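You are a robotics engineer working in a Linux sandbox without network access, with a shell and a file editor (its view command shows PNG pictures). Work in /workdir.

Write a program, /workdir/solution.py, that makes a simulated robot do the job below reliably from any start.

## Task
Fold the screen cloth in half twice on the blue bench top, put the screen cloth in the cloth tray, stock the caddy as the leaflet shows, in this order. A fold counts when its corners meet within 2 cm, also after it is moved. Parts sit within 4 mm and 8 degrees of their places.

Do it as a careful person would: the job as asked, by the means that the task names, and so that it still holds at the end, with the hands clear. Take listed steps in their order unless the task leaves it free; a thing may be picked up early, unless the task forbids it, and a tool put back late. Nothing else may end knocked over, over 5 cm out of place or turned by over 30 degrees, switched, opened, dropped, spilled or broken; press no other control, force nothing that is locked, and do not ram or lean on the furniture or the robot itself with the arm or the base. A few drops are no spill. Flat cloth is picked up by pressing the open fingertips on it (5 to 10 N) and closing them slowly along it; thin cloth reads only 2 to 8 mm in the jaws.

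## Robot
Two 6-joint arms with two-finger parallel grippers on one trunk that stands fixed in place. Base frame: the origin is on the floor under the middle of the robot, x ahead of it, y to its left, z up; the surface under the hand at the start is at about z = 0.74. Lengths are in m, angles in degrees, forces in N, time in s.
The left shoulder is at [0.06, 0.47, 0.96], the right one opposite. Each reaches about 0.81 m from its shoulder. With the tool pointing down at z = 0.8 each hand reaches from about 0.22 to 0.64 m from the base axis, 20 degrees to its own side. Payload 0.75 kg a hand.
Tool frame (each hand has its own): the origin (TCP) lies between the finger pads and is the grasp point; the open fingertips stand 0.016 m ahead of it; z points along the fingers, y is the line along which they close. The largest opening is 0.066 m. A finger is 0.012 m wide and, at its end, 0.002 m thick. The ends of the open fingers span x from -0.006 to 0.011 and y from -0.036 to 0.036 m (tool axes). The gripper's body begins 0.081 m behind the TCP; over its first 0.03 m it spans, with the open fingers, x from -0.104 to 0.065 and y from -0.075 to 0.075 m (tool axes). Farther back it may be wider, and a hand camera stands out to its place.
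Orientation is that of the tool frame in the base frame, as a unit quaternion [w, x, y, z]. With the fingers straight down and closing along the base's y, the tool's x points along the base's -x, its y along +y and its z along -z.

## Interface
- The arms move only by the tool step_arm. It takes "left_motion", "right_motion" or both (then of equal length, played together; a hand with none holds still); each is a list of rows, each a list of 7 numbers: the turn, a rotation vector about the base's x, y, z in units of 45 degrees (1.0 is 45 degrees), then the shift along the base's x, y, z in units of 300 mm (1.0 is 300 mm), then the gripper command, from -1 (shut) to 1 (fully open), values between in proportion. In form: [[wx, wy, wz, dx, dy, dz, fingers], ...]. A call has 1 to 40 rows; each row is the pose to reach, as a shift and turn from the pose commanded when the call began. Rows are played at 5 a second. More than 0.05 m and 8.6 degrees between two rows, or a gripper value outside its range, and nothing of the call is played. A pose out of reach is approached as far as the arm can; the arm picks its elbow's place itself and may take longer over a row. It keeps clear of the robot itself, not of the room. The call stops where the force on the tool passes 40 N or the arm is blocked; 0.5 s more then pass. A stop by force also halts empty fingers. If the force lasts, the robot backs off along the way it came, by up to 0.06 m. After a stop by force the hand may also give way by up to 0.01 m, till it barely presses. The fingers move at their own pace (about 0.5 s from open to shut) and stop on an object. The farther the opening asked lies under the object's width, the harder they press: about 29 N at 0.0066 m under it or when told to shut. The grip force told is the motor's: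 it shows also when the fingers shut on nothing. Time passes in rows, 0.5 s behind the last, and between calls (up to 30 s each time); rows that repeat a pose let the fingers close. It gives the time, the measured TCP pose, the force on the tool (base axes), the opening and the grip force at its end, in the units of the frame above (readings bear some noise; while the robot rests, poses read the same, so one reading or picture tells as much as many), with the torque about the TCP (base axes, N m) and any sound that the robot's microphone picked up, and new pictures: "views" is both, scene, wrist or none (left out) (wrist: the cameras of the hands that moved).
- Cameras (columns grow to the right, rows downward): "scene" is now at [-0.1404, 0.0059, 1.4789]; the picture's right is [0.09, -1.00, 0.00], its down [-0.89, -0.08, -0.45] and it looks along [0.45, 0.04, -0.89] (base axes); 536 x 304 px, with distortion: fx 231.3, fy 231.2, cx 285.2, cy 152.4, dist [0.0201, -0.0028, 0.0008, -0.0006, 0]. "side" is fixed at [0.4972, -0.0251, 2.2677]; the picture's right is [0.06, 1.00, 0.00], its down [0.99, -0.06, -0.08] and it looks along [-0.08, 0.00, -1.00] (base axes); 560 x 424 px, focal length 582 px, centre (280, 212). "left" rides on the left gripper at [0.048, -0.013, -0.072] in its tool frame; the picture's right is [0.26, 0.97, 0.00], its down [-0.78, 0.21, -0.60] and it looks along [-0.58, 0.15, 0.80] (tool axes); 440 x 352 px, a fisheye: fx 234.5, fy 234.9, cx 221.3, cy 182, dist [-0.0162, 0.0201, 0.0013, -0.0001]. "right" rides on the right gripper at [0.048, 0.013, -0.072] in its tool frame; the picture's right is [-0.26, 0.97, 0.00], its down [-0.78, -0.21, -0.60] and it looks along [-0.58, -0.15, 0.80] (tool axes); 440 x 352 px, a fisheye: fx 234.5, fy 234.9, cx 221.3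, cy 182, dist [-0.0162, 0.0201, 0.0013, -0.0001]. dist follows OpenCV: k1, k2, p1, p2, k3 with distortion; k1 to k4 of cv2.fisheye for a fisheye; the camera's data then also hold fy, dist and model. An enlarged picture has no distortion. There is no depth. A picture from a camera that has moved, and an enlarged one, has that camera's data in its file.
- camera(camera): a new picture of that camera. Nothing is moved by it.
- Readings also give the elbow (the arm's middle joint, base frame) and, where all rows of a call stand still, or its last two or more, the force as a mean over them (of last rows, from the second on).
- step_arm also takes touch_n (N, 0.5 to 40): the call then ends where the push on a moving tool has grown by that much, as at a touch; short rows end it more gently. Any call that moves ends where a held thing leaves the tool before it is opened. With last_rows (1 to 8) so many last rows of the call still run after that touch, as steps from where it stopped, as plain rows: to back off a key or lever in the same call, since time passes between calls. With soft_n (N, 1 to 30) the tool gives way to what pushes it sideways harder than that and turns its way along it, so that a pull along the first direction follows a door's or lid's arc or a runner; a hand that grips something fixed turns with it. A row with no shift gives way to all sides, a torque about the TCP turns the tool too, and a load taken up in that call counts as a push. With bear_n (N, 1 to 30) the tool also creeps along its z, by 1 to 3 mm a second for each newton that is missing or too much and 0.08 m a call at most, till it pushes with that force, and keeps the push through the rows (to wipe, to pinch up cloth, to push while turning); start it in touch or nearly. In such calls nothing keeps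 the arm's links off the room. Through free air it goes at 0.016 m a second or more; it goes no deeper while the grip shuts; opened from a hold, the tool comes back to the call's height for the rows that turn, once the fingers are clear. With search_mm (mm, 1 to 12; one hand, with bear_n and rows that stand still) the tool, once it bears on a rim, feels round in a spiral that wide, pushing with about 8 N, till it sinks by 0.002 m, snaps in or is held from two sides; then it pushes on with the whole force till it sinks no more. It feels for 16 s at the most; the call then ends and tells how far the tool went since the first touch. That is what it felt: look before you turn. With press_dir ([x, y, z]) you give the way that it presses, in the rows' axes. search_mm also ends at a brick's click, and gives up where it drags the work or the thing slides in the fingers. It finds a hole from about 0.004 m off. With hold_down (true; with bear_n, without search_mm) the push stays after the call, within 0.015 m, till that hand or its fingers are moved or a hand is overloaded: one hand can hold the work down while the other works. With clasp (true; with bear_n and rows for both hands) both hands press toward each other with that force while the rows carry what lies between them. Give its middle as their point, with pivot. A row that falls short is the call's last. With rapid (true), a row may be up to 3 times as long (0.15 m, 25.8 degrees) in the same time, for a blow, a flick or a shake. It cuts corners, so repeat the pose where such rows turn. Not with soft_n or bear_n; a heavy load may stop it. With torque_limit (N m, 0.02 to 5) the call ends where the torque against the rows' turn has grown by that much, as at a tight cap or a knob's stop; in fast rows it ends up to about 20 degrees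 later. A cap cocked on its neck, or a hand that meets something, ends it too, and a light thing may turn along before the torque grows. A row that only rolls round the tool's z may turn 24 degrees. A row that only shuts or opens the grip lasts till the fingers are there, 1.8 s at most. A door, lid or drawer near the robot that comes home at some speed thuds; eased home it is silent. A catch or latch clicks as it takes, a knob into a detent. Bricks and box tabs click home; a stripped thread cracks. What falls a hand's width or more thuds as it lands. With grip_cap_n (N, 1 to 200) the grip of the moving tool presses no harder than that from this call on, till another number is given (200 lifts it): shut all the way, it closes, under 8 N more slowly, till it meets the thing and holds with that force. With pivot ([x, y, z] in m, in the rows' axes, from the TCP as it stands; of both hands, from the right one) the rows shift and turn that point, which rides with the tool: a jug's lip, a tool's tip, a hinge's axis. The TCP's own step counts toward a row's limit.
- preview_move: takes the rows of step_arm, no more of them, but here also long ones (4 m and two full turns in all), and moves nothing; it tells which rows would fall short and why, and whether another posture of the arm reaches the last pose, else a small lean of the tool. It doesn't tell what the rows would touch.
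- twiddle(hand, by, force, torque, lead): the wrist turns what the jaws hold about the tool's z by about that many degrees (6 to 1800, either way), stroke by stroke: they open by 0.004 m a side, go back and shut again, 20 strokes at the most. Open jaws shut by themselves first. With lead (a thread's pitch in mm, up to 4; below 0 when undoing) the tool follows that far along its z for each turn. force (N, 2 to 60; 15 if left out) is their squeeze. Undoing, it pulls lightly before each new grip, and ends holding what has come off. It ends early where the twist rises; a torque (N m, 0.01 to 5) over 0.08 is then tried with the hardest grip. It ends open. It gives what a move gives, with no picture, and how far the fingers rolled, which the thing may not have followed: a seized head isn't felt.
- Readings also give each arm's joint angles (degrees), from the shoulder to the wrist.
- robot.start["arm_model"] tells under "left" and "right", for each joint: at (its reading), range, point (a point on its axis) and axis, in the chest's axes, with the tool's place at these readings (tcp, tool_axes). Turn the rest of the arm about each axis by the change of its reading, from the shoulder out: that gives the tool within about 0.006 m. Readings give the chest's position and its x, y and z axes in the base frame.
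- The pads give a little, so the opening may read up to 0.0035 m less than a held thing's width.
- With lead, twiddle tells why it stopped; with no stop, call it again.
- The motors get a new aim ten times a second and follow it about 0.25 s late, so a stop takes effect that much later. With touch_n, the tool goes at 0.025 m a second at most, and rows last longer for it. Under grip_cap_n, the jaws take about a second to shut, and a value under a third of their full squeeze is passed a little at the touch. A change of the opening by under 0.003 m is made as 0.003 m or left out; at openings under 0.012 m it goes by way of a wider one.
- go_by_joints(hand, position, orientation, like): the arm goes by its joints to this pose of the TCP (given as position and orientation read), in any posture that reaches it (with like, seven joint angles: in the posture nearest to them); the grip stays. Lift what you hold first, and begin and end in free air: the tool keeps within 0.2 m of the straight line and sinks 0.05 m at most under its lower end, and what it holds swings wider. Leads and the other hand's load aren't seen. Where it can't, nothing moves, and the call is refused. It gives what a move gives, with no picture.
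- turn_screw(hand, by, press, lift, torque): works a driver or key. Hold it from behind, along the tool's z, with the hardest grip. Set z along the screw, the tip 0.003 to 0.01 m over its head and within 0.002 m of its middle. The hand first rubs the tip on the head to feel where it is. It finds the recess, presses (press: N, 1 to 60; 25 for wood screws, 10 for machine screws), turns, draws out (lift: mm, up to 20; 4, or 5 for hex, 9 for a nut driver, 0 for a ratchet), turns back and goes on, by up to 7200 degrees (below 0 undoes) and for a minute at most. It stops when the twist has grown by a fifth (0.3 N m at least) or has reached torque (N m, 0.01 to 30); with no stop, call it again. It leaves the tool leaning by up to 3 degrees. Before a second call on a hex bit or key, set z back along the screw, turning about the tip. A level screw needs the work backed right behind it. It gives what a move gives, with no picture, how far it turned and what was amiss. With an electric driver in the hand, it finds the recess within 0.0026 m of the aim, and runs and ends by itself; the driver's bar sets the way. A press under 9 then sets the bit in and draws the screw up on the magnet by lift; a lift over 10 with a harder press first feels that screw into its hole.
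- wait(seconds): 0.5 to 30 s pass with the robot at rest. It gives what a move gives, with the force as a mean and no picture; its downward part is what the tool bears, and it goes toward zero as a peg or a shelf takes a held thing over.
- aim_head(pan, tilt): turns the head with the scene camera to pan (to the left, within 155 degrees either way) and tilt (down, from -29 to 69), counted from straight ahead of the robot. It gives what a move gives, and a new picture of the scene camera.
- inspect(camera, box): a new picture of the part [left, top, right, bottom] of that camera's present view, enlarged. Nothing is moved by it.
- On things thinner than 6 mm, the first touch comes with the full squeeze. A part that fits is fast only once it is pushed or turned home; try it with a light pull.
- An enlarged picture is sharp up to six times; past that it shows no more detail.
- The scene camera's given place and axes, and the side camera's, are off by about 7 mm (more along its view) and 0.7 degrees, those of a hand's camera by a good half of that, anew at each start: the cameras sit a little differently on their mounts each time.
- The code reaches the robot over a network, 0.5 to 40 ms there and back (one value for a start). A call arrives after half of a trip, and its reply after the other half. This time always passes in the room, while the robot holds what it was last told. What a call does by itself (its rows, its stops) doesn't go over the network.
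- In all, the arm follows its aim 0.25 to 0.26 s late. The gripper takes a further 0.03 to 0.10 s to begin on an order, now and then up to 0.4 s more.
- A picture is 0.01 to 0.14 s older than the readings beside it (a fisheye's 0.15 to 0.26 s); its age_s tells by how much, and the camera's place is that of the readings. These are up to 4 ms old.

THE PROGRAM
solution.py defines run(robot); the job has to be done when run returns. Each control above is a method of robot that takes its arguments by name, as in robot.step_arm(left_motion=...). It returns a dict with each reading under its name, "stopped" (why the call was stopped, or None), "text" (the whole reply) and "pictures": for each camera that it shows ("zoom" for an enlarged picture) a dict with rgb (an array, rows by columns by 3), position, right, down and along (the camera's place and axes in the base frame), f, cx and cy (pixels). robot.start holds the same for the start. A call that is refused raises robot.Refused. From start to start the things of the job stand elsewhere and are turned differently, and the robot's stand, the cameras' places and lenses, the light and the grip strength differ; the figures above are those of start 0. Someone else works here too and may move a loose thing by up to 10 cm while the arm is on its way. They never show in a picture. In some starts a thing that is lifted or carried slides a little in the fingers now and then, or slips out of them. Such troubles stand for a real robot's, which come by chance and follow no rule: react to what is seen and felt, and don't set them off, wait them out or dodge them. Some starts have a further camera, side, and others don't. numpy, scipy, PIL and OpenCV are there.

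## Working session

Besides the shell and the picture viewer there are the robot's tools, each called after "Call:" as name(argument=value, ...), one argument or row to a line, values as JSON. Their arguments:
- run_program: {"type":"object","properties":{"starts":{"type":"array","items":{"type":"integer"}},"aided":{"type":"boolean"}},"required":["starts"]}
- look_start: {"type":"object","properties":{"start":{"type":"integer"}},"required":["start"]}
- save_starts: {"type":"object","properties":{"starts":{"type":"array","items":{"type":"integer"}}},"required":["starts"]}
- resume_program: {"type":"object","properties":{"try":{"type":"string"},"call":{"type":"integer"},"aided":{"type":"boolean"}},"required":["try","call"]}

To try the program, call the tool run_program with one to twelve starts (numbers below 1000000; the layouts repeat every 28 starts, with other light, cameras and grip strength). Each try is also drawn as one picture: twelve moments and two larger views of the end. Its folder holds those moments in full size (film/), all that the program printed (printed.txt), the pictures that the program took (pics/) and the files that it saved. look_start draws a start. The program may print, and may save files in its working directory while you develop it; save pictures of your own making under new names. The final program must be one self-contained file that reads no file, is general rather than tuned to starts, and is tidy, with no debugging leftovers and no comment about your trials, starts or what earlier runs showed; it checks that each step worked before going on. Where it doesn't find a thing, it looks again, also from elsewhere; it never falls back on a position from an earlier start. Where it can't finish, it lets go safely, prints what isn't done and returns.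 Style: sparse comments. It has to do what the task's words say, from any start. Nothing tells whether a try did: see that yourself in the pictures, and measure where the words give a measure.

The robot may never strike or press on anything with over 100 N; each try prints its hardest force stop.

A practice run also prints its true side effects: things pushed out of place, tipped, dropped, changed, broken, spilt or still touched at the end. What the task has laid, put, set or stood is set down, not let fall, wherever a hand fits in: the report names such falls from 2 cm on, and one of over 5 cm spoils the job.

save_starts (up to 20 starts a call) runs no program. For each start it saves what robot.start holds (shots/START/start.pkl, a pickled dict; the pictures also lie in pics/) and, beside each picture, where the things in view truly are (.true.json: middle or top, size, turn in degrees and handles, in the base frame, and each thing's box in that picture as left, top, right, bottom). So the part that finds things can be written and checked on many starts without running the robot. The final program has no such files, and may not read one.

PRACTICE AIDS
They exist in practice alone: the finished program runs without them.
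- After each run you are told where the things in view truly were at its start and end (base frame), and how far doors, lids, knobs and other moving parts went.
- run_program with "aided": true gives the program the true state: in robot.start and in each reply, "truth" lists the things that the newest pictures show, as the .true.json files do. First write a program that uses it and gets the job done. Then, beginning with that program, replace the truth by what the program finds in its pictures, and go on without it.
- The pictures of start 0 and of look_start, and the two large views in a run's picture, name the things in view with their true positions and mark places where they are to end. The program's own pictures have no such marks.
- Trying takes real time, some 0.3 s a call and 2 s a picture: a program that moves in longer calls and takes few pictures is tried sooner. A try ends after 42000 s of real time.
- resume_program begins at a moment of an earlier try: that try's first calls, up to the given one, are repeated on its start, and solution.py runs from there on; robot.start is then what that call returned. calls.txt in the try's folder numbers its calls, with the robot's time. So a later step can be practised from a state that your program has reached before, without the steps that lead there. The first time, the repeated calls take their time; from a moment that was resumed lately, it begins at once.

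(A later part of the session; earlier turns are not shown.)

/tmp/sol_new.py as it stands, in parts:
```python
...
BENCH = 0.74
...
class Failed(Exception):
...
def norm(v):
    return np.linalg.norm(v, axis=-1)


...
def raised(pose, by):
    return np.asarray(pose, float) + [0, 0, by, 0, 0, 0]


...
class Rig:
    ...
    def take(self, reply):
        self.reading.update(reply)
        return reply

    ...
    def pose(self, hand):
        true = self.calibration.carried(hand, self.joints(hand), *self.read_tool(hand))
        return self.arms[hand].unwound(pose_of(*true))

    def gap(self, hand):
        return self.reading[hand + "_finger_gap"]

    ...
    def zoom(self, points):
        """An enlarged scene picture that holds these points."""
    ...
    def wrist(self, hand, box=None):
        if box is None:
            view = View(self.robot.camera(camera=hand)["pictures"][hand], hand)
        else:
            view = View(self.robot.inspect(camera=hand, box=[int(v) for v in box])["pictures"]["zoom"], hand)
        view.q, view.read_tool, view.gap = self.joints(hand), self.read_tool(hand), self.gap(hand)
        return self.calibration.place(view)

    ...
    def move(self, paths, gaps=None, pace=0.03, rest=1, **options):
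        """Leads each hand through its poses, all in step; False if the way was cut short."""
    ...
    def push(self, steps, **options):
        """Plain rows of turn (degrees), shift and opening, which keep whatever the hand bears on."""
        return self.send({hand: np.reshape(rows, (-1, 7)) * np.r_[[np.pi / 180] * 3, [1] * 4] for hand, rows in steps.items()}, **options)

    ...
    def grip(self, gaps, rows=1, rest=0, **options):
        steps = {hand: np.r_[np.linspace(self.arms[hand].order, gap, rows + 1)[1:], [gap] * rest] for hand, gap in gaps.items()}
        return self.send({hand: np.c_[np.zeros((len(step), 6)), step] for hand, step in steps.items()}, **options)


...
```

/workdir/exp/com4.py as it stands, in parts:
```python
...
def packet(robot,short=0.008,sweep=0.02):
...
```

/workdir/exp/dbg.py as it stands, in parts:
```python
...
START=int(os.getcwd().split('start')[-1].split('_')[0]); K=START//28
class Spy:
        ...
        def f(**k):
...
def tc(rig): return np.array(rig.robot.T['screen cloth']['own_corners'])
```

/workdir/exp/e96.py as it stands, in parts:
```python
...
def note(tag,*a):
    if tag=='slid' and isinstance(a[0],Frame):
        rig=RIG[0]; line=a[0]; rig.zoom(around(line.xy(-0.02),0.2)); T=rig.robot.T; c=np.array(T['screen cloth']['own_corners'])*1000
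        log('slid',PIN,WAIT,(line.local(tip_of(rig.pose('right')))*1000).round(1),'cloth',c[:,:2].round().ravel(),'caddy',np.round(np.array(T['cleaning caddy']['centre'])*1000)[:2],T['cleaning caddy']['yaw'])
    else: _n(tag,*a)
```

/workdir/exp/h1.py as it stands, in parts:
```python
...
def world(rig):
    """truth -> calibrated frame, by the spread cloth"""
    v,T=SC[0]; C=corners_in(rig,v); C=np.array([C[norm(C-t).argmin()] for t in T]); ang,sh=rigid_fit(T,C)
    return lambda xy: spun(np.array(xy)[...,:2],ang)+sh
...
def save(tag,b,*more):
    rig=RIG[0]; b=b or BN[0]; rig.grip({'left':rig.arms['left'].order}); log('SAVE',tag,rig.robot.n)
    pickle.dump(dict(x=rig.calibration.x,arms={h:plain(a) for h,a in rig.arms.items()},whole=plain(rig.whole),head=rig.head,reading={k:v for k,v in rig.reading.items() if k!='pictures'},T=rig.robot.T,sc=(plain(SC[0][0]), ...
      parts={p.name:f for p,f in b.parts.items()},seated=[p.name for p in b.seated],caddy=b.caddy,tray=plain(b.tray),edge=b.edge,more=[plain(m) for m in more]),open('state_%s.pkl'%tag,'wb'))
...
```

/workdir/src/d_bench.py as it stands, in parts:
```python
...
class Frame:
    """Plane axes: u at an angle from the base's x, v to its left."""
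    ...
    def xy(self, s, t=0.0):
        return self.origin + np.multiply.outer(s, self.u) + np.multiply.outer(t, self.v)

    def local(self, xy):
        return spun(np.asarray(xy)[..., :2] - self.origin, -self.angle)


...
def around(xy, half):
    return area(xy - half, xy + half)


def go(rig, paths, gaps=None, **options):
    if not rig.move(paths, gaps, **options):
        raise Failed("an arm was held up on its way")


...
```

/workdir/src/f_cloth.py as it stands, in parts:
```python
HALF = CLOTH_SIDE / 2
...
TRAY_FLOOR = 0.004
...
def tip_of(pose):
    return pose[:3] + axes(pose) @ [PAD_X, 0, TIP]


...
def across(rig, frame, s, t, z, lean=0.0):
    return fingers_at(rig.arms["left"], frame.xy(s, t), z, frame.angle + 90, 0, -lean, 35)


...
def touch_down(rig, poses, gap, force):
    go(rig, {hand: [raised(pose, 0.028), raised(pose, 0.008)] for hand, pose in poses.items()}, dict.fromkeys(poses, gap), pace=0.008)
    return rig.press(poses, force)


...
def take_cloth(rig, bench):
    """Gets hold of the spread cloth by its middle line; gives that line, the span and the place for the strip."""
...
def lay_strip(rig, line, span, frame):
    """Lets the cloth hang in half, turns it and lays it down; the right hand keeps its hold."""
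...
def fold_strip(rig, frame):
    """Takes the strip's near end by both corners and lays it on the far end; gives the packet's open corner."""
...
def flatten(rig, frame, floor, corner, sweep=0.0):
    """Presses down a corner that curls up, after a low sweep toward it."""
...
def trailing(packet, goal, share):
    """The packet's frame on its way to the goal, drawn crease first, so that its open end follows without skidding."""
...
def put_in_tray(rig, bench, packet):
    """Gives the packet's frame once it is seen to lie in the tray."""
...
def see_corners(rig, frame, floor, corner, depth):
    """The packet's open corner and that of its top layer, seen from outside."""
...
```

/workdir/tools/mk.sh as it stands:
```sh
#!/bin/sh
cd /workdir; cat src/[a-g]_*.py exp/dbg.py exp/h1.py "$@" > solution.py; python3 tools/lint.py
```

```bash
cd /workdir && cat exp/e80.py exp/e82.py; for r in 249 250 253 254 266 267 268; do for d in runs/${r}_*; do echo == $d; cat $d/log.txt | cut -c1-150; ls $d/s_*l.png | sed 's/.*\///' | tr '\n' ' '; done; done; head -3 runs/297_start556/calls.txt
```

```text
FROM={476:'241',474:'241',478:'241',479:'241',483:'241',481:'241',475:'241',484:'241',477:'241'}.get(START,'238')
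def scoop(rig, way, gap):
    steps=[]; G=A['G']; 
    for g,phi,lead in zip(np.array(G)/1000,A['PHI'],A['LEAD']):
        tip=at(left_of(way),0)*phi
        front=lambda g,a: turn(at(left_of(way),0)*np.radians(a-5))@(at(way*g/2,-TIP))
        steps.append([*tip,*(front(gap,0)-front(max(g,0.004),phi)+at(way*lead/1000,0)),g])
    if not rig.push({'left':steps},grip_cap_n=10): rig.grip({'left':0.0},rest=2)
_cb=close_by
def close_by(rig,way,gap,*a,**k):
    scoop(rig,way,gap); cv2.imwrite('t_hold.png',rig.wrist('left',[110,50,350,242]).rgb[...,::-1].astype(np.uint8))
def run(robot):
    rig,bench,frame,corner,overhang=restore(robot,'packet')
    frame = put_in_tray(rig, bench, Frame(frame.xy(*corner - 0.074), frame.angle)); note('cloth',frame,'end')
FROM='241' if START>=473 else '238'
def take_packet(rig, packet, gap=0.04, t=A.get('t',0.009)):
    go(rig, {"left": across(rig, packet, -0.064, t, 0.06)}, {"left": gap}, rest=2)
    beyond = edge_near(rim_in(rig.wrist("left"), packet), [-0.072, t], -U, 0.02)
    straddle(rig, packet, across, -0.072 - beyond, t, -1, gap, 5, 5, 0.009)
    note("cloth", packet, "land")
    loose=0.022; roll=37
    close_by(rig, packet.u, gap, (gap-loose)/2, 1, 0.006, 10, till=loose)
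    pose=rig.pose('left'); heel=tip_of(pose)-at(packet.u*loose/2,0)
    def rolled(deg,ahead=0.0):
        R=turn(at(-packet.v*np.radians(deg),0)); return pose_of(heel+R@(pose[:3]-heel-at(packet.u*ahead,0))+at(packet.u*0.007*deg/roll,-0.001),R@axes(pose))
    rig.move({'left':[rolled(roll*k) for k in (0.25,0.5,0.75,1)]},pace=0.004)
    d=(rolled(roll,0.003)-rolled(roll))[:3]
    rig.push({'left':[[0,0,0,*d*k,loose*(1-k)] for k in np.r_[np.linspace(0.2,1,5),1,1,1]]},grip_cap_n=10)
    note("cloth", packet, "closed", rig.gap('left')*1000)
    rig.grip({'left':0.0},rest=A.get('wait',5),grip_cap_n=A.get('cap',10))
    rig.wrist('left')
    return True
def run(robot):
    rig,bench,frame,corner,overhang=restore(robot,'packet')
    frame = put_in_tray(rig, bench, Frame(frame.xy(*corner - 0.074), frame.angle))
    note('cloth',frame,'first')
def draw_packet(rig, packet, goal):
    hold = packet.local(tip_of(rig.pose("left")))
    note("cloth", packet, "hold", hold, rig.gap("left") * 1000)
    frames = [trailing(packet, goal, share) for share in np.linspace(0, 1, 21)]
    gone = np.cumsum(norm(np.diff([f.xy(*hold) for f in frames], axis=0)))
    heights = np.minimum(np.interp(gone, [0, 0.015, 0.04, 0.1, 0.2], A.get('zs',[0.008, 0.025, 0.037, 0.046, 0.052])),
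                         np.interp(gone[-1] - gone, [0, 0.04, 0.08], [0.021, 0.043, 0.052]))
    leans=np.interp(gone,A['ways'],A['leans'])
    poses = [across(rig, f, hold[0] + 0.4 * max(0, z - 0.02), hold[1], z, lean) for f, lean, z in zip(frames[1:], leans, heights)]
    a=0
    for b in (1,3,9,15,18,20):
        rig.move({"left": poses[a:b]}, pace=0.012); a=b
        note("cloth", frames[b], "w%d"%(gone[b-1]*1000), rig.gap("left") * 1000)
    rig.grip({"left": 0.02}, rows=2, rest=1, grip_cap_n=200)
    go(rig, {"left": [across(rig, goal, hold[0] - s, hold[1], z, leans[-1]) for s, z in ((0.022, 0.028), (0.035, 0.07))]}, {"left": 0.036}, pace=0.008)
    return goal
== runs/249_start467
N tray #2 [-1. -2.] 0.23800000000000007
N packet #4 [0.8 0. ] [153.3 152.5] -0.1
N crease #7 5.9
N land #12 [-8.3 -5.2] -10.8 3.9 -5.1
C land #12 (2 7 2) (12 6 10) (5 4 14) max 17 top 21 c3 (62 65 0) 
C hold #15 (1 7 2) (11 7 10) (0 7 14) max 16 top 34 c3 (62 65 0) [-49.5   2.4] 5.1
C down #18 (1 6 1) (3 8 11) (-14 11 14) max 23 top 37 c3 (74 63 4) 3.0
N tray #23 [-1. -2.] 0.23800000000000007
N packet #25 [-0.4 -2.7] [160.8 153.2] 1.0
C end #25 (-0 7 1) (2 8 10) (-15 11 14) max 23 top 24 c3 (72 62 4) 
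s_007l.png s_012l.png s_015l.png == runs/250_start476
N tray #2 [-0. -1.] 0.23600000000000007
N packet #4 [ 4.6 -1.3] [151.7 154.1] 2.6
N crease #7 1.3
N land #12 [-9.4 -5.2] -10.7 2.0 -5.3
C land #12 (-4 13 2) (9 4 3) (1 3 10) max 15 top 21 c3 (66 61 0) 
STOP call 14 stopped in row 10 (left hand): the held thing left the tool; the commanded pose is now the measured one
C hold #16 (-4 13 2) (9 4 3) (-8 10 10) max 19 top 31 c3 (66 61 0) [-52.3   6.2] 3.4
C down #19 (-0 9 1) (6 1 4) (-15 7 10) max 23 top 45 c3 (71 61 4) 3.4
N tray #24 [-0. -1.] 0.23600000000000007
N packet #26 [-2.6 -3.8] [158.  157.9] -1.4
C end #26 (-1 9 1) (5 1 4) (-16 7 10) max 23 top 29 c3 (72 61 4) 
s_007l.png s_012l.png s_016l.png == runs/253_start504
== runs/254_start467
N tray #2 [-1. -2.] 0.23800000000000007
N packet #4 [ 0.8 -0. ] [153.4 152.5] -0.1
N land #12 [-8.5 -5.1] -11.0 4.0 -5.2
C land #12 (2 7 2) (12 6 10) (5 4 14) max 17 top 21 c3 (62 65 0) 
N rolled #16 [ 9.3 -1.9] 9.9 3.8 18.9 [1.2, -2.9, 5.0]
C hold #19 (2 8 2) (12 7 10) (0 7 14) max 17 top 26 c3 (62 64 0) [-58.4   7.6] 9.2
C down #22 (2 5 2) (8 4 11) (-2 6 15) max 16 top 46 c3 (42 84 4) 3.2
N tray #27 [-1. -2.] 0.23800000000000007
N packet #29 [-20.5  13.5] [165.6 153.5] 3.9
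C first #29 (2 5 2) (8 3 11) (-2 6 15) max 16 top 31 c3 (66 66 4) 
s_007l.png s_012l.png s_015l.png s_017l.png s_019l.png == runs/266_start484
N tray #2 [-1. -0.] 0.23600000000000007
N packet #4 [ 7.3 -1.1] [160.1 150.1] 0.2
N land #12 [-9.1 -5.2] -8.1 3.3 -5.2
C land #12 (-3 17 -1) (2 10 12) (-7 3 7) max 17 top 27 c3 (74 57 1) 
N rolled #16 [15.  -3.5] 11.4 3.2 21.8 [0.7, -2.8, 7.0]
C hold #19 (-3 17 -1) (3 10 13) (-7 5 7) max 17 top 31 c3 (74 57 1) [-53.1   8. ] 8.1
C w17 #21 (-3 16 -1) (0 9 13) (-12 13 8) max 20 top 49 c3 (56 68 1) 3.4
C w53 #23 (-3 16 -1) (2 9 13) (-11 14 8) max 19 top 57 c3 (53 64 1) 3.4
C w112 #25 (-1 17 -1) (3 10 13) (-9 15 8) max 19 top 70 c3 (60 56 1) 3.4
C w171 #27 (-1 17 -1) (3 9 13) (-8 14 7) max 18 top 72 c3 (59 56 1) 3.4
C w224 #29 (-2 16 -1) (1 9 13) (-9 14 7) max 18 top 76 c3 (60 59 1) 3.4
C w278 #31 (-3 16 0) (6 9 8) (-7 14 9) max 18 top 76 c3 (59 63 0) 3.4
C w343 #33 (-1 14 0) (3 8 14) (-6 13 10) max 17 top 66 c3 (51 70 4) 3.4
C w394 #35 (-0 14 0) (2 8 14) (-6 13 10) max 17 top 47 c3 (57 69 4) 3.4
N tray #40 [-1. -0.] 0.23600000000000007
N packet #42 [-17.9   8.6] [159.8 152.9] 3.4
C first #42 (-0 13 0) (3 7 14) (-11 15 9) max 21 top 28 c3 (52 70 4) 
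s_007l.png s_012l.png s_015l.png s_017l.png s_019l.png == runs/267_start466
N tray #2 [-0. -1.] 0.24000000000000007
N packet #4 [ 8.5 -0.4] [151.9 156.1] 1.6
N land #11 [-10.1  -4.7] -12.0 3.1 -5.2
C land #11 (-1 11 1) (4 9 12) (-2 7 15) max 17 top 35 c3 (70 62 0) 
N rolled #15 [14.4 -5. ] 11.8 3.3 21.4 [0.5, -0.4, 7.5]
C hold #18 (-1 11 1) (5 9 12) (-3 8 15) max 17 top 36 c3 (70 62 0) [-46.8   6.1] 6.0
C w17 #20 (-1 11 1) (1 12 12) (-14 15 16) max 26 top 48 c3 (58 69 0) 3.4
C w54 #22 (-1 11 1) (2 12 12) (-14 17 16) max 27 top 67 c3 (53 62 0) 3.4
C w112 #24 (1 11 1) (4 11 12) (-10 20 15) max 27 top 70 c3 (63 51 0) 3.4
C w166 #26 (1 11 1) (3 12 12) (-11 19 15) max 27 top 72 c3 (61 55 0) 3.4
C w216 #28 (0 11 1) (4 12 12) (-11 19 15) max 27 top 76 c3 (57 60 0) 3.2
C w272 #30 (0 11 0) (3 14 6) (-9 19 13) max 25 top 77 c3 (59 65 0) 3.2
C w339 #32 (0 10 1) (0 13 12) (-15 18 14) max 27 top 67 c3 (53 70 4) 3.2
C w390 #34 (-1 11 1) (-2 13 12) (-20 19 15) max 31 top 50 c3 (59 72 4) 3.2
N tray #39 [-0. -1.] 0.24000000000000007
N packet #41 [-9.1 12.4] [162.6 154.8] 7.9
C first #41 (0 10 1) (-1 13 12) (-19 19 15) max 31 top 23 c3 (58 73 4) 
s_007l.png s_011l.png s_014l.png s_016l.png s_018l.png == runs/268_start484
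N tray #2 [-1. -0.] 0.23600000000000007
N packet #4 [ 7.3 -1.1] [160.1 150.1] 0.2
N land #12 [-10.8  -3.6] -9.8 3.1 -4.7
C land #12 (-3 17 -1) (2 10 12) (-7 3 7) max 17 top 27 c3 (74 57 1) 
C closed #16 (-2 17 -1) (3 10 13) (-6 6 8) max 17 top 36 c3 (74 57 1) 5.5
C hold #19 (-2 17 -1) (3 10 13) (-6 6 8) max 17 top 36 c3 (74 57 1) [-47.8   8.2] 5.7
C w17 #21 (-2 17 -1) (1 11 13) (-12 14 8) max 20 top 47 c3 (75 59 1) 3.4
C w52 #23 (-3 16 -1) (-1 10 13) (-13 13 8) max 20 top 60 c3 (71 66 1) 3.4
C w167 #25 (-3 15 -1) (1 10 12) (-12 14 8) max 20 top 72 c3 (64 59 1) 3.4
C w273 #27 (-3 16 0) (4 11 8) (-9 13 9) max 18 top 74 c3 (63 63 0) 3.4
C w337 #29 (-2 15 -1) (0 11 13) (-11 14 8) max 20 top 68 c3 (62 65 5) 3.4
C w388 #31 (-1 14 -1) (1 10 13) (-10 14 9) max 19 top 45 c3 (67 64 5) 3.4
N tray #36 [-1. -0.] 0.23600000000000007
N packet #38 [-6.7  6. ] [156.5 153. ] 0.7
C first #38 (-1 15 -1) (1 11 13) (-11 15 8) max 20 top 27 c3 (67 63 5) 
s_007l.png s_012l.png s_019l.png 1 3.6 s step_arm
2 4.7 s aim_head
3 4.8 s cameracat: runs/253_start504/log.txt: No such file or directory
ls: cannot access 'runs/253_start504/s_*l.png': No such file or directory
```

```bash
cd /workdir && cat > exp/e97.py <<'EOF'
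def tl(rig,f):
    rig.zoom(around(f.xy(0.0),0.2)); Q=tc(rig)[[3,0,1,2]]; return f.local(world(rig)(Q))
def tips(rig,tag): cv2.imwrite('t_%03d_%s.png'%(rig.robot.n,tag),rig.wrist('left',[150,70,330,214]).rgb[...,::-1].astype(np.uint8))
def draw_packet(rig, packet, goal):
    hold = packet.local(tip_of(rig.pose("left")))
    G=lambda tag,f=packet: note("cloth", f, tag, rig.gap("left") * 1000, float(rig.reading['left_grip_force']))
    G('hold'); tips(rig,'hold'); save('hold',None,packet,goal)
    def treat(caps):
        for cap in caps:
            if rig.gap('left')<0.007: break
            rig.grip({'left':0.0},rest=5,grip_cap_n=cap); g=rig.gap('left')
            if g>0.007: rig.take(rig.robot.wait(seconds=6))
            G('cap%d %.1f'%(cap,g*1000))
        rig.grip({'left':0.0},grip_cap_n=10)
    if START%2==0: treat((10,200))
    frames = [trailing(packet, goal, share) for share in np.linspace(0, 1, 21)]
    gone = np.cumsum(norm(np.diff([f.xy(*hold) for f in frames], axis=0)))
    heights = np.minimum(np.interp(gone, [0, 0.015, 0.04, 0.1, 0.2], [0.008, 0.025, 0.037, 0.046, 0.052]),
                         np.interp(gone[-1] - gone, [0, 0.04, 0.08], [0.021, 0.043, 0.052]))
    poses = [across(rig, f, hold[0] + 0.4 * max(0, z - 0.02), hold[1], z, min(38, 12 + 1200 * way)) for f, way, z in zip(frames[1:], gone, heights)]
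    a=0
    for b in (1,3,9,20):
        rig.move({"left": poses[a:b]}, pace=0.012); a=b
        G("w%d"%(gone[b-1]*1000),frames[b])
        if b==3:
            tips(rig,'w3'); treat((10,200))
    rig.grip({"left": 0.02}, rows=2, rest=1, grip_cap_n=200)
    go(rig, {"left": [across(rig, goal, hold[0] - s, hold[1], z, 38) for s, z in ((0.022, 0.028), (0.035, 0.07))]}, {"left": 0.036}, pace=0.008)
    return goal
def nudge(rig, frame, pin, t, by, floor, lean, gap=0.03, force=4):
    P=lambda z: across(rig,frame,pin-gap/2,t,floor+z,lean)
    go(rig,{'left':P(0.05)},{'left':gap})
    touch_down(rig,{'left':P(0.004)},gap,force)
    p=tip_of(rig.pose('left')); note('cloth',frame,'pressed',(frame.local(p)-[pin-gap/2,t]),(p[2]-BENCH-floor)*1000,rig.gap('left')*1000,rig.pose('left')[5]); rig.wrist('left')
    rig.push({'left':[[0,0,0,*frame.u*(by/2*k+0.002*min(1,3*k)),0,gap-by*k] for k in np.r_[np.linspace(1/6,1,6),1]]})
    q=tip_of(rig.pose('left')); note('cloth',frame,'stroked',(frame.local(q)-frame.local(p)),(q[2]-BENCH-floor)*1000,rig.gap('left')*1000,rig.pose('left')[5]); rig.wrist('left')
    go(rig, {"left": raised(rig.pose("left"), 0.04)}, pace=0.008)
    note('cloth',frame,'nudged',float(lean))
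def do_cloth(rig, bench, undone):
    line, span, frame = take_cloth(rig, bench)
    lay_strip(rig, line, span, frame)
    corner = fold_strip(rig, frame)
    note("cloth", frame, "f2")
    flatten(rig, frame, 0.0, corner - [0.007, 0.004], 0.018)
    corner, top = see_corners(rig, frame, 0.0, corner, HALF)
    note("cloth", frame, "seen", corner, top - corner)
    note("save", "packet", bench, frame, corner, 0.005)
    frame = put_in_tray(rig, bench, Frame(frame.xy(*corner - 0.074), frame.angle))
    note("save", "tray", bench, frame)
    note("cloth", frame, "tray")
    for lean in (8,5,2.5):
        L=tl(rig,frame)
        if L[3,0]-L[0,0]>-0.004: break
        nudge(rig,frame,min(L[:3,0].max()-0.004,L[3,0]+0.012),L[3,1]-0.015,0.016,TRAY_FLOOR,lean)
    undone[:]=['x']; raise Failed('end')
EOF
sh tools/mk.sh exp/e97.py
```

```text
(no output)
```

Call:
run_program(
  starts=[511,523,539,556,579,528,533,521,552,548,559,577],
  aided=true,
)

```text
start 511: the program ran to its end; ended at 246 s after 182 calls; force stops 0; side effects: none; picture: runs/326_start511/film.png
truly, at the start (base frame, m): screen cloth middle [0.418, 0.014, 0.741], its own corners [[0.25, 0.142, 0.741], [0.289, -0.153, 0.741], [0.584, -0.109, 0.742], [0.545, 0.177, 0.741]], 100% lying open; blue bench top top [0.535, -0.025, 0.74], turned -90.0 degrees; cloth tray inside top [0.385, 0.31, 0.744], turned -90.0 degrees; cleaning caddy middle [0.491, -0.402, 0.754], turned -100.0 degrees; solvent bottle middle [0.251, -0.336, 0.793], turned -157.0 degrees; screen spray middle [0.341, -0.402, 0.794], turned 72.0 degrees; finger cot tube middle [0.331, -0.223, 0.775], turned -139.0 degrees; air blower middle [0.351, -0.326, 0.794], turned -103.0 degrees; swab tube middle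 [0.206, -0.4, 0.783], turned 161.0 degrees; lens brush middle [0.498, -0.223, 0.78], turned -71.0 degrees; inspection torch middle [0.243, -0.488, 0.782], turned -122.0 degrees; sticker tub middle [0.27, -0.187, 0.769], turned 3.0 degrees; cloth tray middle [0.385, 0.31, 0.752], turned -90.0 degrees
truly, at the end (base frame, m): screen cloth middle [0.379, 0.311, 0.749], its own corners [[0.45, 0.236, 0.745], [0.439, 0.234, 0.749], [0.442, 0.243, 0.765], [0.437, 0.238, 0.745]], 26% lying open; blue bench top top [0.535, -0.025, 0.74], turned -90.0 degrees; cloth tray inside top [0.385, 0.31, 0.744], turned -90.0 degrees; cleaning caddy middle [0.491, -0.402, 0.754], turned -100.0 degrees; solvent bottle middle [0.251, -0.336, 0.793], turned -157.0 degrees; screen spray middle [0.341, -0.402, 0.794], turned 72.0 degrees; finger cot tube middle [0.331, -0.223, 0.775], turned -139.0 degrees; air blower middle [0.351, -0.326, 0.794], turned -103.0 degrees; swab tube middle [0.206, -0.4, 0.783], turned 161.0 degrees; lens brush middle [0.498, -0.223, 0.78], turned -71.0 degrees; inspection torch middle [0.243, -0.488, 0.782], turned -122.0 degrees; sticker tub middle [0.27, -0.187, 0.769], turned 3.0 degrees; cloth tray middle [0.385, 0.31, 0.752], turned -90.0 degrees
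Stopped: end. Not done: x.

start 523: the program ran to its end; ended at 214 s after 147 calls; force stops 0; side effects: none; picture: runs/326_start523/film.png
truly, at the start (base frame, m): screen cloth middle [0.407, 0.12, 0.741], its own corners [[0.243, 0.253, 0.741], [0.273, -0.043, 0.741], [0.57, -0.008, 0.742], [0.539, 0.279, 0.741]], 100% lying open; blue bench top top [0.585, 0.075, 0.74], turned -90.0 degrees; cloth tray inside top [0.435, 0.41, 0.744], turned -90.0 degrees; cleaning caddy middle [0.554, -0.308, 0.754], turned -65.0 degrees; solvent bottle middle [0.398, -0.307, 0.793], turned 50.0 degrees; screen spray middle [0.264, -0.337, 0.794], turned -171.0 degrees; finger cot tube middle [0.329, -0.388, 0.775], turned 166.0 degrees; air blower middle [0.293, -0.264, 0.794], turned 148.0 degrees; swab tube middle [0.291, -0.1, 0.783], turned -156.0 degrees; lens brush middle [0.447, -0.135, 0.78], turned -152.0 degrees; inspection torch middle [0.368, -0.442, 0.782], turned 43.0 degrees; sticker tub middle [0.385, -0.114, 0.769], turned -142.0 degrees; leaflet middle [0.774, -0.225, 0.873], turned -90.0 degrees
truly, at the end (base frame, m): screen cloth middle [0.432, 0.43, 0.748], its own corners [[0.505, 0.362, 0.746], [0.499, 0.361, 0.762], [0.497, 0.364, 0.764], [0.501, 0.364, 0.745]], 25% lying open; blue bench top top [0.585, 0.075, 0.74], turned -90.0 degrees; cloth tray inside top [0.435, 0.41, 0.744], turned -90.0 degrees; cleaning caddy middle [0.554, -0.308, 0.754], turned -65.0 degrees; solvent bottle middle [0.398, -0.307, 0.793], turned 50.0 degrees; screen spray middle [0.264, -0.337, 0.794], turned -171.0 degrees; finger cot tube middle [0.329, -0.388, 0.775], turned 166.0 degrees; air blower middle [0.293, -0.264, 0.794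], turned 148.0 degrees; swab tube middle [0.291, -0.1, 0.783], turned -156.0 degrees; lens brush middle [0.447, -0.135, 0.78], turned -152.0 degrees; inspection torch middle [0.368, -0.442, 0.782], turned 43.0 degrees; sticker tub middle [0.385, -0.114, 0.769], turned -142.0 degrees; cloth tray middle [0.435, 0.41, 0.752], turned -90.0 degrees; red lead middle [0.392, -0.865, 0.742]; red power plug middle [0.54, -0.83, 0.745], turned -90.0 degrees
Stopped: end. Not done: x.

start 539: the program ran to its end; ended at 233 s after 164 calls; force stops 0; side effects: none; picture: runs/326_start539/film.png
truly, at the start (base frame, m): screen cloth middle [0.418, 0.014, 0.741], its own corners [[0.25, 0.142, 0.741], [0.289, -0.153, 0.741], [0.584, -0.109, 0.742], [0.545, 0.177, 0.741]], 100% lying open; blue bench top top [0.535, -0.025, 0.74], turned -90.0 degrees; cloth tray inside top [0.385, 0.31, 0.744], turned -90.0 degrees; cleaning caddy middle [0.491, -0.402, 0.754], turned -100.0 degrees; solvent bottle middle [0.251, -0.336, 0.793], turned -157.0 degrees; screen spray middle [0.341, -0.402, 0.794], turned 72.0 degrees; finger cot tube middle [0.331, -0.223, 0.775], turned -139.0 degrees; air blower middle [0.351, -0.326, 0.794], turned -103.0 degrees; swab tube middle [0.206, -0.4, 0.783], turned 161.0 degrees; lens brush middle [0.498, -0.223, 0.78], turned -71.0 degrees; inspection torch middle [0.243, -0.488, 0.782], turned -122.0 degrees; sticker tub middle [0.27, -0.187, 0.769], turned 3.0 degrees; cloth tray middle [0.385, 0.31, 0.752], turned -90.0 degrees; leaflet middle [0.755, -0.314, 0.873], turned -88.0 degrees
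truly, at the end (base frame, m): screen cloth middle [0.382, 0.322, 0.748], its own corners [[0.446, 0.251, 0.747], [0.442, 0.242, 0.752], [0.445, 0.25, 0.764], [0.443, 0.253, 0.745]], 26% lying open; blue bench top top [0.535, -0.025, 0.74], turned -90.0 degrees; cloth tray inside top [0.385, 0.31, 0.744], turned -90.0 degrees; cleaning caddy middle [0.491, -0.402, 0.754], turned -100.0 degrees; solvent bottle middle [0.251, -0.336, 0.793], turned -157.0 degrees; screen spray middle [0.341, -0.402, 0.794], turned 72.0 degrees; finger cot tube middle [0.331, -0.223, 0.775], turned -139.0 degrees; air blower middle [0.351, -0.326, 0.794], turned -103.0 degrees; swab tube middle [0.206, -0.4, 0.783], turned 161.0 degrees; lens brush middle [0.498, -0.223, 0.78], turned -71.0 degrees; inspection torch middle [0.243, -0.488, 0.782], turned -122.0 degrees; sticker tub middle [0.27, -0.187, 0.769], turned 3.0 degrees; cloth tray middle [0.385, 0.31, 0.752], turned -90.0 degrees
Stopped: end. Not done: x.

start 556: the program ran to its end; ended at 266 s after 168 calls; force stops 0; side effects: none; picture: runs/326_start556/film.png
truly, at the start (base frame, m): screen cloth middle [0.418, 0.116, 0.741], its own corners [[0.252, 0.246, 0.741], [0.287, -0.049, 0.741], [0.583, -0.01, 0.742], [0.547, 0.277, 0.741]], 100% lying open; blue bench top top [0.585, 0.075, 0.74], turned -90.0 degrees; cloth tray inside top [0.435, 0.41, 0.744], turned -90.0 degrees; cleaning caddy middle [0.517, -0.223, 0.754], turned -94.0 degrees; solvent bottle middle [0.41, -0.301, 0.793], turned -176.0 degrees; screen spray middle [0.412, -0.143, 0.794], turned -85.0 degrees; finger cot tube middle [0.569, -0.433, 0.775], turned 115.0 degrees; air blower middle [0.313, -0.419,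 0.794], turned 12.0 degrees; swab tube middle [0.369, -0.078, 0.783], turned -89.0 degrees; lens brush middle [0.303, -0.341, 0.78], turned 135.0 degrees; inspection torch middle [0.428, -0.394, 0.782], turned -139.0 degrees; sticker tub middle [0.309, -0.232, 0.769], turned 37.0 degrees; leaflet middle [0.778, -0.218, 0.873], turned -95.0 degrees; cloth tray middle [0.435, 0.41, 0.752], turned -90.0 degrees
truly, at the end (base frame, m): screen cloth middle [0.433, 0.432, 0.748], its own corners [[0.502, 0.36, 0.747], [0.498, 0.356, 0.755], [0.498, 0.363, 0.763], [0.498, 0.364, 0.745]], 25% lying open; blue bench top top [0.585, 0.075, 0.74], turned -90.0 degrees; cloth tray inside top [0.435, 0.41, 0.744], turned -90.0 degrees; cleaning caddy middle [0.517, -0.223, 0.754], turned -94.0 degrees; solvent bottle middle [0.41, -0.301, 0.793], turned -176.0 degrees; screen spray middle [0.412, -0.143, 0.794], turned -85.0 degrees; finger cot tube middle [0.569, -0.433, 0.775], turned 115.0 degrees; air blower middle [0.313, -0.419, 0.794], turned 12.0 degrees; swab tube middle [0.369, -0.078, 0.783], turned -89.0 degrees; lens brush middle [0.303, -0.341, 0.78], turned 135.0 degrees; inspection torch middle [0.428, -0.394, 0.782], turned -139.0 degrees; sticker tub middle [0.309, -0.232, 0.769], turned 37.0 degrees; cloth tray middle [0.435, 0.41, 0.752], turned -90.0 degrees; red lead middle [0.392, -0.865, 0.742]; red power plug middle [0.54, -0.83, 0.745], turned -90.0 degrees
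Stopped: end. Not done: x.

start 579: the program ran to its end; ended at 212 s after 142 calls; force stops 0; side effects: none; picture: runs/326_start579/film.png
truly, at the start (base frame, m): screen cloth middle [0.407, 0.12, 0.741], its own corners [[0.243, 0.253, 0.741], [0.273, -0.043, 0.741], [0.57, -0.008, 0.742], [0.538, 0.279, 0.741]], 100% lying open; blue bench top top [0.585, 0.075, 0.74], turned -90.0 degrees; cloth tray inside top [0.435, 0.41, 0.744], turned -90.0 degrees; cleaning caddy middle [0.554, -0.308, 0.754], turned -65.0 degrees; solvent bottle middle [0.398, -0.307, 0.793], turned 50.0 degrees; screen spray middle [0.264, -0.337, 0.794], turned -171.0 degrees; finger cot tube middle [0.329, -0.387, 0.775], turned 166.0 degrees; air blower middle [0.294, -0.264, 0.794], turned 148.0 degrees; swab tube middle [0.291, -0.1, 0.783], turned -156.0 degrees; lens brush middle [0.447, -0.135, 0.78], turned -152.0 degrees; inspection torch middle [0.369, -0.442, 0.782], turned 43.0 degrees; sticker tub middle [0.385, -0.114, 0.769], turned -142.0 degrees; leaflet middle [0.774, -0.225, 0.873], turned -90.0 degrees
truly, at the end (base frame, m): screen cloth middle [0.434, 0.429, 0.748], its own corners [[0.506, 0.359, 0.747], [0.498, 0.358, 0.761], [0.499, 0.363, 0.764], [0.503, 0.361, 0.745]], 26% lying open; blue bench top top [0.585, 0.075, 0.74], turned -90.0 degrees; cloth tray inside top [0.435, 0.41, 0.744], turned -90.0 degrees; cleaning caddy middle [0.554, -0.308, 0.754], turned -65.0 degrees; solvent bottle middle [0.398, -0.307, 0.793], turned 50.0 degrees; screen spray middle [0.264, -0.337, 0.794], turned -171.0 degrees; finger cot tube middle [0.329, -0.387, 0.775], turned 166.0 degrees; air blower middle [0.294, -0.264, 0.794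], turned 148.0 degrees; swab tube middle [0.291, -0.1, 0.783], turned -156.0 degrees; lens brush middle [0.447, -0.135, 0.78], turned -152.0 degrees; inspection torch middle [0.369, -0.442, 0.782], turned 43.0 degrees; sticker tub middle [0.385, -0.114, 0.769], turned -142.0 degrees; cloth tray middle [0.435, 0.41, 0.752], turned -90.0 degrees; red lead middle [0.392, -0.865, 0.742]; red power plug middle [0.54, -0.83, 0.745], turned -90.0 degrees
Stopped: end. Not done: x.

start 528: the program ran to its end; ended at 252 s after 167 calls; force stops 0; side effects: none; picture: runs/326_start528/film.png
truly, at the start (base frame, m): screen cloth middle [0.418, 0.116, 0.741], its own corners [[0.252, 0.247, 0.741], [0.287, -0.049, 0.741], [0.583, -0.009, 0.742], [0.547, 0.277, 0.741]], 100% lying open; blue bench top top [0.585, 0.075, 0.74], turned -90.0 degrees; cloth tray inside top [0.435, 0.41, 0.744], turned -90.0 degrees; cleaning caddy middle [0.517, -0.223, 0.754], turned -94.0 degrees; solvent bottle middle [0.41, -0.301, 0.793], turned -176.0 degrees; screen spray middle [0.412, -0.143, 0.794], turned -85.0 degrees; finger cot tube middle [0.569, -0.433, 0.775], turned 115.0 degrees; air blower middle [0.313, -0.419, 0.794], turned 12.0 degrees; swab tube middle [0.369, -0.078, 0.783], turned -89.0 degrees; lens brush middle [0.303, -0.341, 0.78], turned 135.0 degrees; inspection torch middle [0.428, -0.394, 0.782], turned -139.0 degrees; sticker tub middle [0.309, -0.232, 0.769], turned 37.0 degrees; leaflet middle [0.778, -0.218, 0.873], turned -95.0 degrees
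truly, at the end (base frame, m): screen cloth middle [0.43, 0.432, 0.748], its own corners [[0.497, 0.359, 0.747], [0.489, 0.354, 0.754], [0.491, 0.359, 0.764], [0.489, 0.361, 0.745]], 26% lying open; blue bench top top [0.585, 0.075, 0.74], turned -90.0 degrees; cloth tray inside top [0.435, 0.41, 0.744], turned -90.0 degrees; cleaning caddy middle [0.517, -0.223, 0.754], turned -94.0 degrees; solvent bottle middle [0.41, -0.301, 0.793], turned -176.0 degrees; screen spray middle [0.412, -0.143, 0.794], turned -85.0 degrees; finger cot tube middle [0.569, -0.433, 0.775], turned 115.0 degrees; air blower middle [0.313, -0.419, 0.794], turned 12.0 degrees; swab tube middle [0.369, -0.078, 0.783], turned -89.0 degrees; lens brush middle [0.303, -0.341, 0.78], turned 135.0 degrees; inspection torch middle [0.428, -0.394, 0.782], turned -139.0 degrees; sticker tub middle [0.309, -0.232, 0.769], turned 37.0 degrees; cloth tray middle [0.435, 0.41, 0.752], turned -90.0 degrees; red lead middle [0.392, -0.865, 0.742]; red power plug middle [0.54, -0.83, 0.745], turned -90.0 degrees
Stopped: end. Not done: x.

start 533: the program ran to its end; ended at 216 s after 149 calls; force stops 0; side effects: none; picture: runs/326_start533/film.png
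truly, at the start (base frame, m): screen cloth middle [0.454, 0.068, 0.741], its own corners [[0.282, 0.191, 0.741], [0.33, -0.103, 0.741], [0.624, -0.05, 0.742], [0.576, 0.234, 0.741]], 100% lying open; blue bench top top [0.585, 0.025, 0.74], turned -90.0 degrees; cloth tray inside top [0.435, 0.36, 0.744], turned -90.0 degrees; cleaning caddy middle [0.59, -0.249, 0.754], turned -90.0 degrees; solvent bottle middle [0.393, -0.485, 0.793], turned -72.0 degrees; screen spray middle [0.276, -0.143, 0.794], turned -8.0 degrees; finger cot tube middle [0.443, -0.18, 0.775], turned 6.0 degrees; air blower middle [0.414, -0.249, 0.794], turned -133.0 degrees; swab tube middle [0.472, -0.348, 0.783], turned 159.0 degrees; lens brush middle [0.32, -0.318, 0.78], turned 58.0 degrees; inspection torch middle [0.305, -0.407, 0.782], turned 4.0 degrees; sticker tub middle [0.323, -0.252, 0.769], turned -159.0 degrees; cloth tray middle [0.435, 0.36, 0.752], turned -90.0 degrees; leaflet middle [0.777, -0.223, 0.873], turned -90.0 degrees
truly, at the end (base frame, m): screen cloth middle [0.434, 0.373, 0.748], its own corners [[0.505, 0.302, 0.747], [0.496, 0.296, 0.756], [0.494, 0.3, 0.762], [0.503, 0.309, 0.745]], 27% lying open; blue bench top top [0.585, 0.025, 0.74], turned -90.0 degrees; cloth tray inside top [0.435, 0.36, 0.744], turned -90.0 degrees; cleaning caddy middle [0.59, -0.249, 0.754], turned -90.0 degrees; solvent bottle middle [0.393, -0.485, 0.793], turned -72.0 degrees; screen spray middle [0.276, -0.143, 0.794], turned -8.0 degrees; finger cot tube middle [0.443, -0.18, 0.775], turned 6.0 degrees; air blower middle [0.414, -0.249, 0.794], turned -133.0 degrees; swab tube middle [0.472, -0.348, 0.783], turned 159.0 degrees; lens brush middle [0.32, -0.318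, 0.78], turned 58.0 degrees; inspection torch middle [0.305, -0.407, 0.782], turned 4.0 degrees; sticker tub middle [0.323, -0.252, 0.769], turned -159.0 degrees; cloth tray middle [0.435, 0.36, 0.752], turned -90.0 degrees; red lead middle [0.392, -0.915, 0.742]
Stopped: end. Not done: x.

start 521: the program ran to its end; ended at 214 s after 143 calls; force stops 0; side effects: none; picture: runs/326_start521/film.png
truly, at the start (base frame, m): screen cloth middle [0.397, 0.068, 0.741], its own corners [[0.251, 0.221, 0.741], [0.243, -0.077, 0.741], [0.542, -0.08, 0.742], [0.548, 0.209, 0.741]], 100% lying open; blue bench top top [0.535, 0.025, 0.74], turned -90.0 degrees; cloth tray inside top [0.385, 0.36, 0.744], turned -90.0 degrees; cleaning caddy middle [0.518, -0.411, 0.754], turned -89.0 degrees; solvent bottle middle [0.387, -0.519, 0.793], turned 156.0 degrees; screen spray middle [0.293, -0.296, 0.794], turned 68.0 degrees; finger cot tube middle [0.39, -0.396, 0.775], turned -9.0 degrees; air blower middle [0.233, -0.199, 0.794], turned 111.0 degrees; swab tube middle [0.442, -0.143, 0.783], turned 63.0 degrees; lens brush middle [0.293, -0.406, 0.78], turned -78.0 degrees; inspection torch middle [0.352, -0.225, 0.782], turned -46.0 degrees; sticker tub middle [0.233, -0.339, 0.769], turned -1.0 degrees; cloth tray middle [0.385, 0.36, 0.752], turned -90.0 degrees; leaflet middle [0.758, -0.189, 0.873], turned -93.0 degrees
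truly, at the end (base frame, m): screen cloth middle [0.372, 0.377, 0.748], its own corners [[0.435, 0.298, 0.747], [0.422, 0.296, 0.762], [0.421, 0.298, 0.763], [0.432, 0.301, 0.745]], 26% lying open; blue bench top top [0.535, 0.025, 0.74], turned -90.0 degrees; cloth tray inside top [0.385, 0.36, 0.744], turned -90.0 degrees; cleaning caddy middle [0.518, -0.411, 0.754], turned -89.0 degrees; solvent bottle middle [0.387, -0.519, 0.793], turned 156.0 degrees; screen spray middle [0.293, -0.296, 0.794], turned 68.0 degrees; finger cot tube middle [0.39, -0.396, 0.775], turned -9.0 degrees; air blower middle [0.233, -0.199, 0.794], turned 111.0 degrees; swab tube middle [0.442, -0.143, 0.783], turned 63.0 degrees; lens brush middle [0.293, -0.406, 0.78], turned -78.0 degrees; inspection torch middle [0.352, -0.225, 0.782], turned -46.0 degrees; sticker tub middle [0.233, -0.339, 0.769], turned -1.0 degrees; cloth tray middle [0.385, 0.36, 0.752], turned -90.0 degrees; red lead middle [0.342, -0.915, 0.742]; red power plug middle [0.49, -0.88, 0.745], turned -90.0 degrees
Stopped: end. Not done: x.

start 552: the program ran to its end; ended at 229 s after 151 calls; force stops 0; side effects: none; picture: runs/326_start552/film.png
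truly, at the start (base frame, m): screen cloth middle [0.37, 0.07, 0.741], its own corners [[0.224, 0.223, 0.741], [0.217, -0.075, 0.741], [0.515, -0.077, 0.742], [0.52, 0.211, 0.741]], 100% lying open; blue bench top top [0.535, 0.025, 0.74], turned -90.0 degrees; cloth tray inside top [0.385, 0.36, 0.744], turned -90.0 degrees; cleaning caddy middle [0.467, -0.262, 0.754], turned 93.0 degrees; solvent bottle middle [0.257, -0.424, 0.793], turned 174.0 degrees; screen spray middle [0.313, -0.15, 0.794], turned 85.0 degrees; finger cot tube middle [0.232, -0.357, 0.775], turned 167.0 degrees; air blower middle [0.338, -0.209, 0.794], turned -83.0 degrees; swab tube middle [0.231, -0.295, 0.783], turned 140.0 degrees; lens brush middle [0.286, -0.298, 0.78], turned 160.0 degrees; inspection torch middle [0.346, -0.378, 0.782], turned -127.0 degrees; sticker tub middle [0.342, -0.321, 0.769], turned -13.0 degrees; leaflet middle [0.695, -0.257, 0.873], turned -85.0 degrees; cloth tray middle [0.385, 0.36, 0.752], turned -90.0 degrees
truly, at the end (base frame, m): screen cloth middle [0.382, 0.379, 0.748], its own corners [[0.456, 0.31, 0.747], [0.449, 0.31, 0.76], [0.447, 0.314, 0.763], [0.452, 0.315, 0.745]], 25% lying open; blue bench top top [0.535, 0.025, 0.74], turned -90.0 degrees; cloth tray inside top [0.385, 0.36, 0.744], turned -90.0 degrees; cleaning caddy middle [0.467, -0.262, 0.754], turned 93.0 degrees; solvent bottle middle [0.257, -0.424, 0.793], turned 174.0 degrees; screen spray middle [0.313, -0.15, 0.794], turned 85.0 degrees; finger cot tube middle [0.232, -0.357, 0.775], turned 167.0 degrees; air blower middle [0.338, -0.209, 0.794], turned -83.0 degrees; swab tube middle [0.231, -0.295, 0.783], turned 140.0 degrees; lens brush middle [0.286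, -0.298, 0.78], turned 160.0 degrees; inspection torch middle [0.346, -0.378, 0.782], turned -127.0 degrees; sticker tub middle [0.342, -0.321, 0.769], turned -13.0 degrees; cloth tray middle [0.385, 0.36, 0.752], turned -90.0 degrees; red lead middle [0.342, -0.915, 0.742]; red power plug middle [0.49, -0.88, 0.745], turned -90.0 degrees
Stopped: end. Not done: x.

start 548: the program ran to its end; ended at 283 s after 194 calls; force stops 0; side effects: none; picture: runs/326_start548/film.png
truly, at the start (base frame, m): screen cloth middle [0.413, 0.089, 0.741], its own corners [[0.252, 0.225, 0.741], [0.276, -0.071, 0.741], [0.573, -0.042, 0.742], [0.548, 0.245, 0.741]], 100% lying open; blue bench top top [0.585, 0.075, 0.74], turned -90.0 degrees; cloth tray inside top [0.435, 0.41, 0.744], turned -90.0 degrees; cleaning caddy middle [0.533, -0.368, 0.754], turned 97.0 degrees; solvent bottle middle [0.293, -0.338, 0.793], turned -163.0 degrees; screen spray middle [0.26, -0.239, 0.794], turned -27.0 degrees; finger cot tube middle [0.279, -0.181, 0.775], turned -73.0 degrees; air blower middle [0.379, -0.098, 0.794], turned 19.0 degrees; swab tube middle [0.403, -0.449, 0.783], turned -125.0 degrees; lens brush middle [0.349, -0.46, 0.78], turned -29.0 degrees; inspection torch middle [0.447, -0.131, 0.782], turned 4.0 degrees; sticker tub middle [0.381, -0.336, 0.769], turned -53.0 degrees; leaflet middle [0.752, -0.184, 0.873], turned -83.0 degrees
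truly, at the end (base frame, m): screen cloth middle [0.437, 0.434, 0.748], its own corners [[0.508, 0.374, 0.747], [0.493, 0.341, 0.745], [0.493, 0.351, 0.76], [0.505, 0.379, 0.745]], 29% lying open; blue bench top top [0.585, 0.075, 0.74], turned -90.0 degrees; cloth tray inside top [0.435, 0.41, 0.744], turned -90.0 degrees; cleaning caddy middle [0.533, -0.368, 0.754], turned 97.0 degrees; solvent bottle middle [0.293, -0.338, 0.793], turned -163.0 degrees; screen spray middle [0.26, -0.239, 0.794], turned -27.0 degrees; finger cot tube middle [0.279, -0.181, 0.775], turned -73.0 degrees; air blower middle [0.379, -0.098, 0.794], turned 19.0 degrees; swab tube middle [0.403, -0.449, 0.783], turned -125.0 degrees; lens brush middle [0.349, -0.46, 0.78], turned -29.0 degrees; inspection torch middle [0.447, -0.131, 0.782], turned 4.0 degrees; sticker tub middle [0.381, -0.336, 0.769], turned -53.0 degrees; cloth tray middle [0.435, 0.41, 0.752], turned -90.0 degrees; red lead middle [0.392, -0.865, 0.742]; red power plug middle [0.54, -0.83, 0.745], turned -90.0 degrees
Stopped: end. Not done: x.

start 559: the program ran to its end; ended at 213 s after 140 calls; force stops 0; side effects: none; picture: runs/326_start559/film.png
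truly, at the start (base frame, m): screen cloth middle [0.394, 0.067, 0.741], its own corners [[0.219, 0.186, 0.741], [0.274, -0.107, 0.741], [0.567, -0.047, 0.742], [0.512, 0.236, 0.741]], 100% lying open; blue bench top top [0.535, 0.025, 0.74], turned -90.0 degrees; cloth tray inside top [0.385, 0.36, 0.744], turned -90.0 degrees; cleaning caddy middle [0.486, -0.272, 0.754], turned -84.0 degrees; solvent bottle middle [0.353, -0.366, 0.793], turned -72.0 degrees; screen spray middle [0.224, -0.494, 0.794], turned -83.0 degrees; finger cot tube middle [0.303, -0.444, 0.775], turned 75.0 degrees; air blower middle [0.4, -0.517, 0.794], turned 96.0 degrees; swab tube middle [0.355, -0.255, 0.783], turned -151.0 degrees; lens brush middle [0.351, -0.315, 0.78], turned 90.0 degrees; inspection torch middle [0.328, -0.171, 0.782], turned 86.0 degrees; sticker tub middle [0.22, -0.246, 0.769], turned -54.0 degrees
truly, at the end (base frame, m): screen cloth middle [0.382, 0.382, 0.748], its own corners [[0.452, 0.309, 0.747], [0.442, 0.308, 0.759], [0.443, 0.313, 0.763], [0.448, 0.313, 0.745]], 26% lying open; blue bench top top [0.535, 0.025, 0.74], turned -90.0 degrees; cloth tray inside top [0.385, 0.36, 0.744], turned -90.0 degrees; cleaning caddy middle [0.486, -0.272, 0.754], turned -84.0 degrees; solvent bottle middle [0.353, -0.366, 0.793], turned -72.0 degrees; screen spray middle [0.224, -0.494, 0.794], turned -83.0 degrees; finger cot tube middle [0.303, -0.444, 0.775], turned 75.0 degrees; air blower middle [0.4, -0.517, 0.794], turned 96.0 degrees; swab tube middle [0.355, -0.255, 0.783], turned -151.0 degrees; lens brush middle [0.351, -0.315, 0.78], turned 90.0 degrees; inspection torch middle [0.328, -0.171, 0.782], turned 86.0 degrees; sticker tub middle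 [0.22, -0.246, 0.769], turned -54.0 degrees; cloth tray middle [0.385, 0.36, 0.752], turned -90.0 degrees; red lead middle [0.342, -0.915, 0.742]; red power plug middle [0.49, -0.88, 0.745], turned -90.0 degrees
Stopped: end. Not done: x.

start 577: the program ran to its end; ended at 267 s after 200 calls; force stops 0; side effects: none; picture: runs/326_start577/film.png
truly, at the start (base frame, m): screen cloth middle [0.397, 0.068, 0.741], its own corners [[0.251, 0.221, 0.741], [0.243, -0.077, 0.741], [0.542, -0.08, 0.742], [0.548, 0.209, 0.741]], 100% lying open; blue bench top top [0.535, 0.025, 0.74], turned -90.0 degrees; cloth tray inside top [0.385, 0.36, 0.744], turned -90.0 degrees; cleaning caddy middle [0.518, -0.411, 0.754], turned -89.0 degrees; solvent bottle middle [0.387, -0.519, 0.793], turned 156.0 degrees; screen spray middle [0.293, -0.296, 0.794], turned 68.0 degrees; finger cot tube middle [0.39, -0.396, 0.775], turned -9.0 degrees; air blower middle [0.233, -0.199, 0.794], turned 111.0 degrees; swab tube middle [0.442, -0.143, 0.783], turned 63.0 degrees; lens brush middle [0.293, -0.406, 0.78], turned -78.0 degrees; inspection torch middle [0.352, -0.225, 0.782], turned -46.0 degrees; sticker tub middle [0.233, -0.339, 0.769], turned -1.0 degrees; cloth tray middle [0.385, 0.36, 0.752], turned -90.0 degrees
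truly, at the end (base frame, m): screen cloth middle [0.381, 0.38, 0.749], its own corners [[0.448, 0.303, 0.745], [0.434, 0.298, 0.751], [0.445, 0.314, 0.757], [0.423, 0.297, 0.745]], 26% lying open; blue bench top top [0.535, 0.025, 0.74], turned -90.0 degrees; cloth tray inside top [0.385, 0.36, 0.744], turned -90.0 degrees; cleaning caddy middle [0.518, -0.411, 0.754], turned -89.0 degrees; solvent bottle middle [0.387, -0.519, 0.793], turned 156.0 degrees; screen spray middle [0.293, -0.296, 0.794], turned 68.0 degrees; finger cot tube middle [0.39, -0.396, 0.775], turned -9.0 degrees; air blower middle [0.233, -0.199, 0.794], turned 111.0 degrees; swab tube middle [0.442, -0.143, 0.783], turned 63.0 degrees; lens brush middle [0.293, -0.406, 0.78], turned -78.0 degrees; inspection torch middle [0.352, -0.225, 0.782], turned -46.0 degrees; sticker tub middle [0.233, -0.339, 0.769], turned -1.0 degrees; cloth tray middle [0.385, 0.36, 0.752], turned -90.0 degrees; red lead middle [0.342, -0.915, 0.742]; red power plug middle [0.49, -0.88, 0.745], turned -90.0 degrees
Stopped: an arm was held up on its way. Not done: folding the cloth, putting it in the tray, stocking the screen spray, stocking the solvent bottle, stocking the air blower, stocking the finger cot tube, stocking the sticker tub, stocking the inspection torch, stocking the lens brush, stocking the swab tube.
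```

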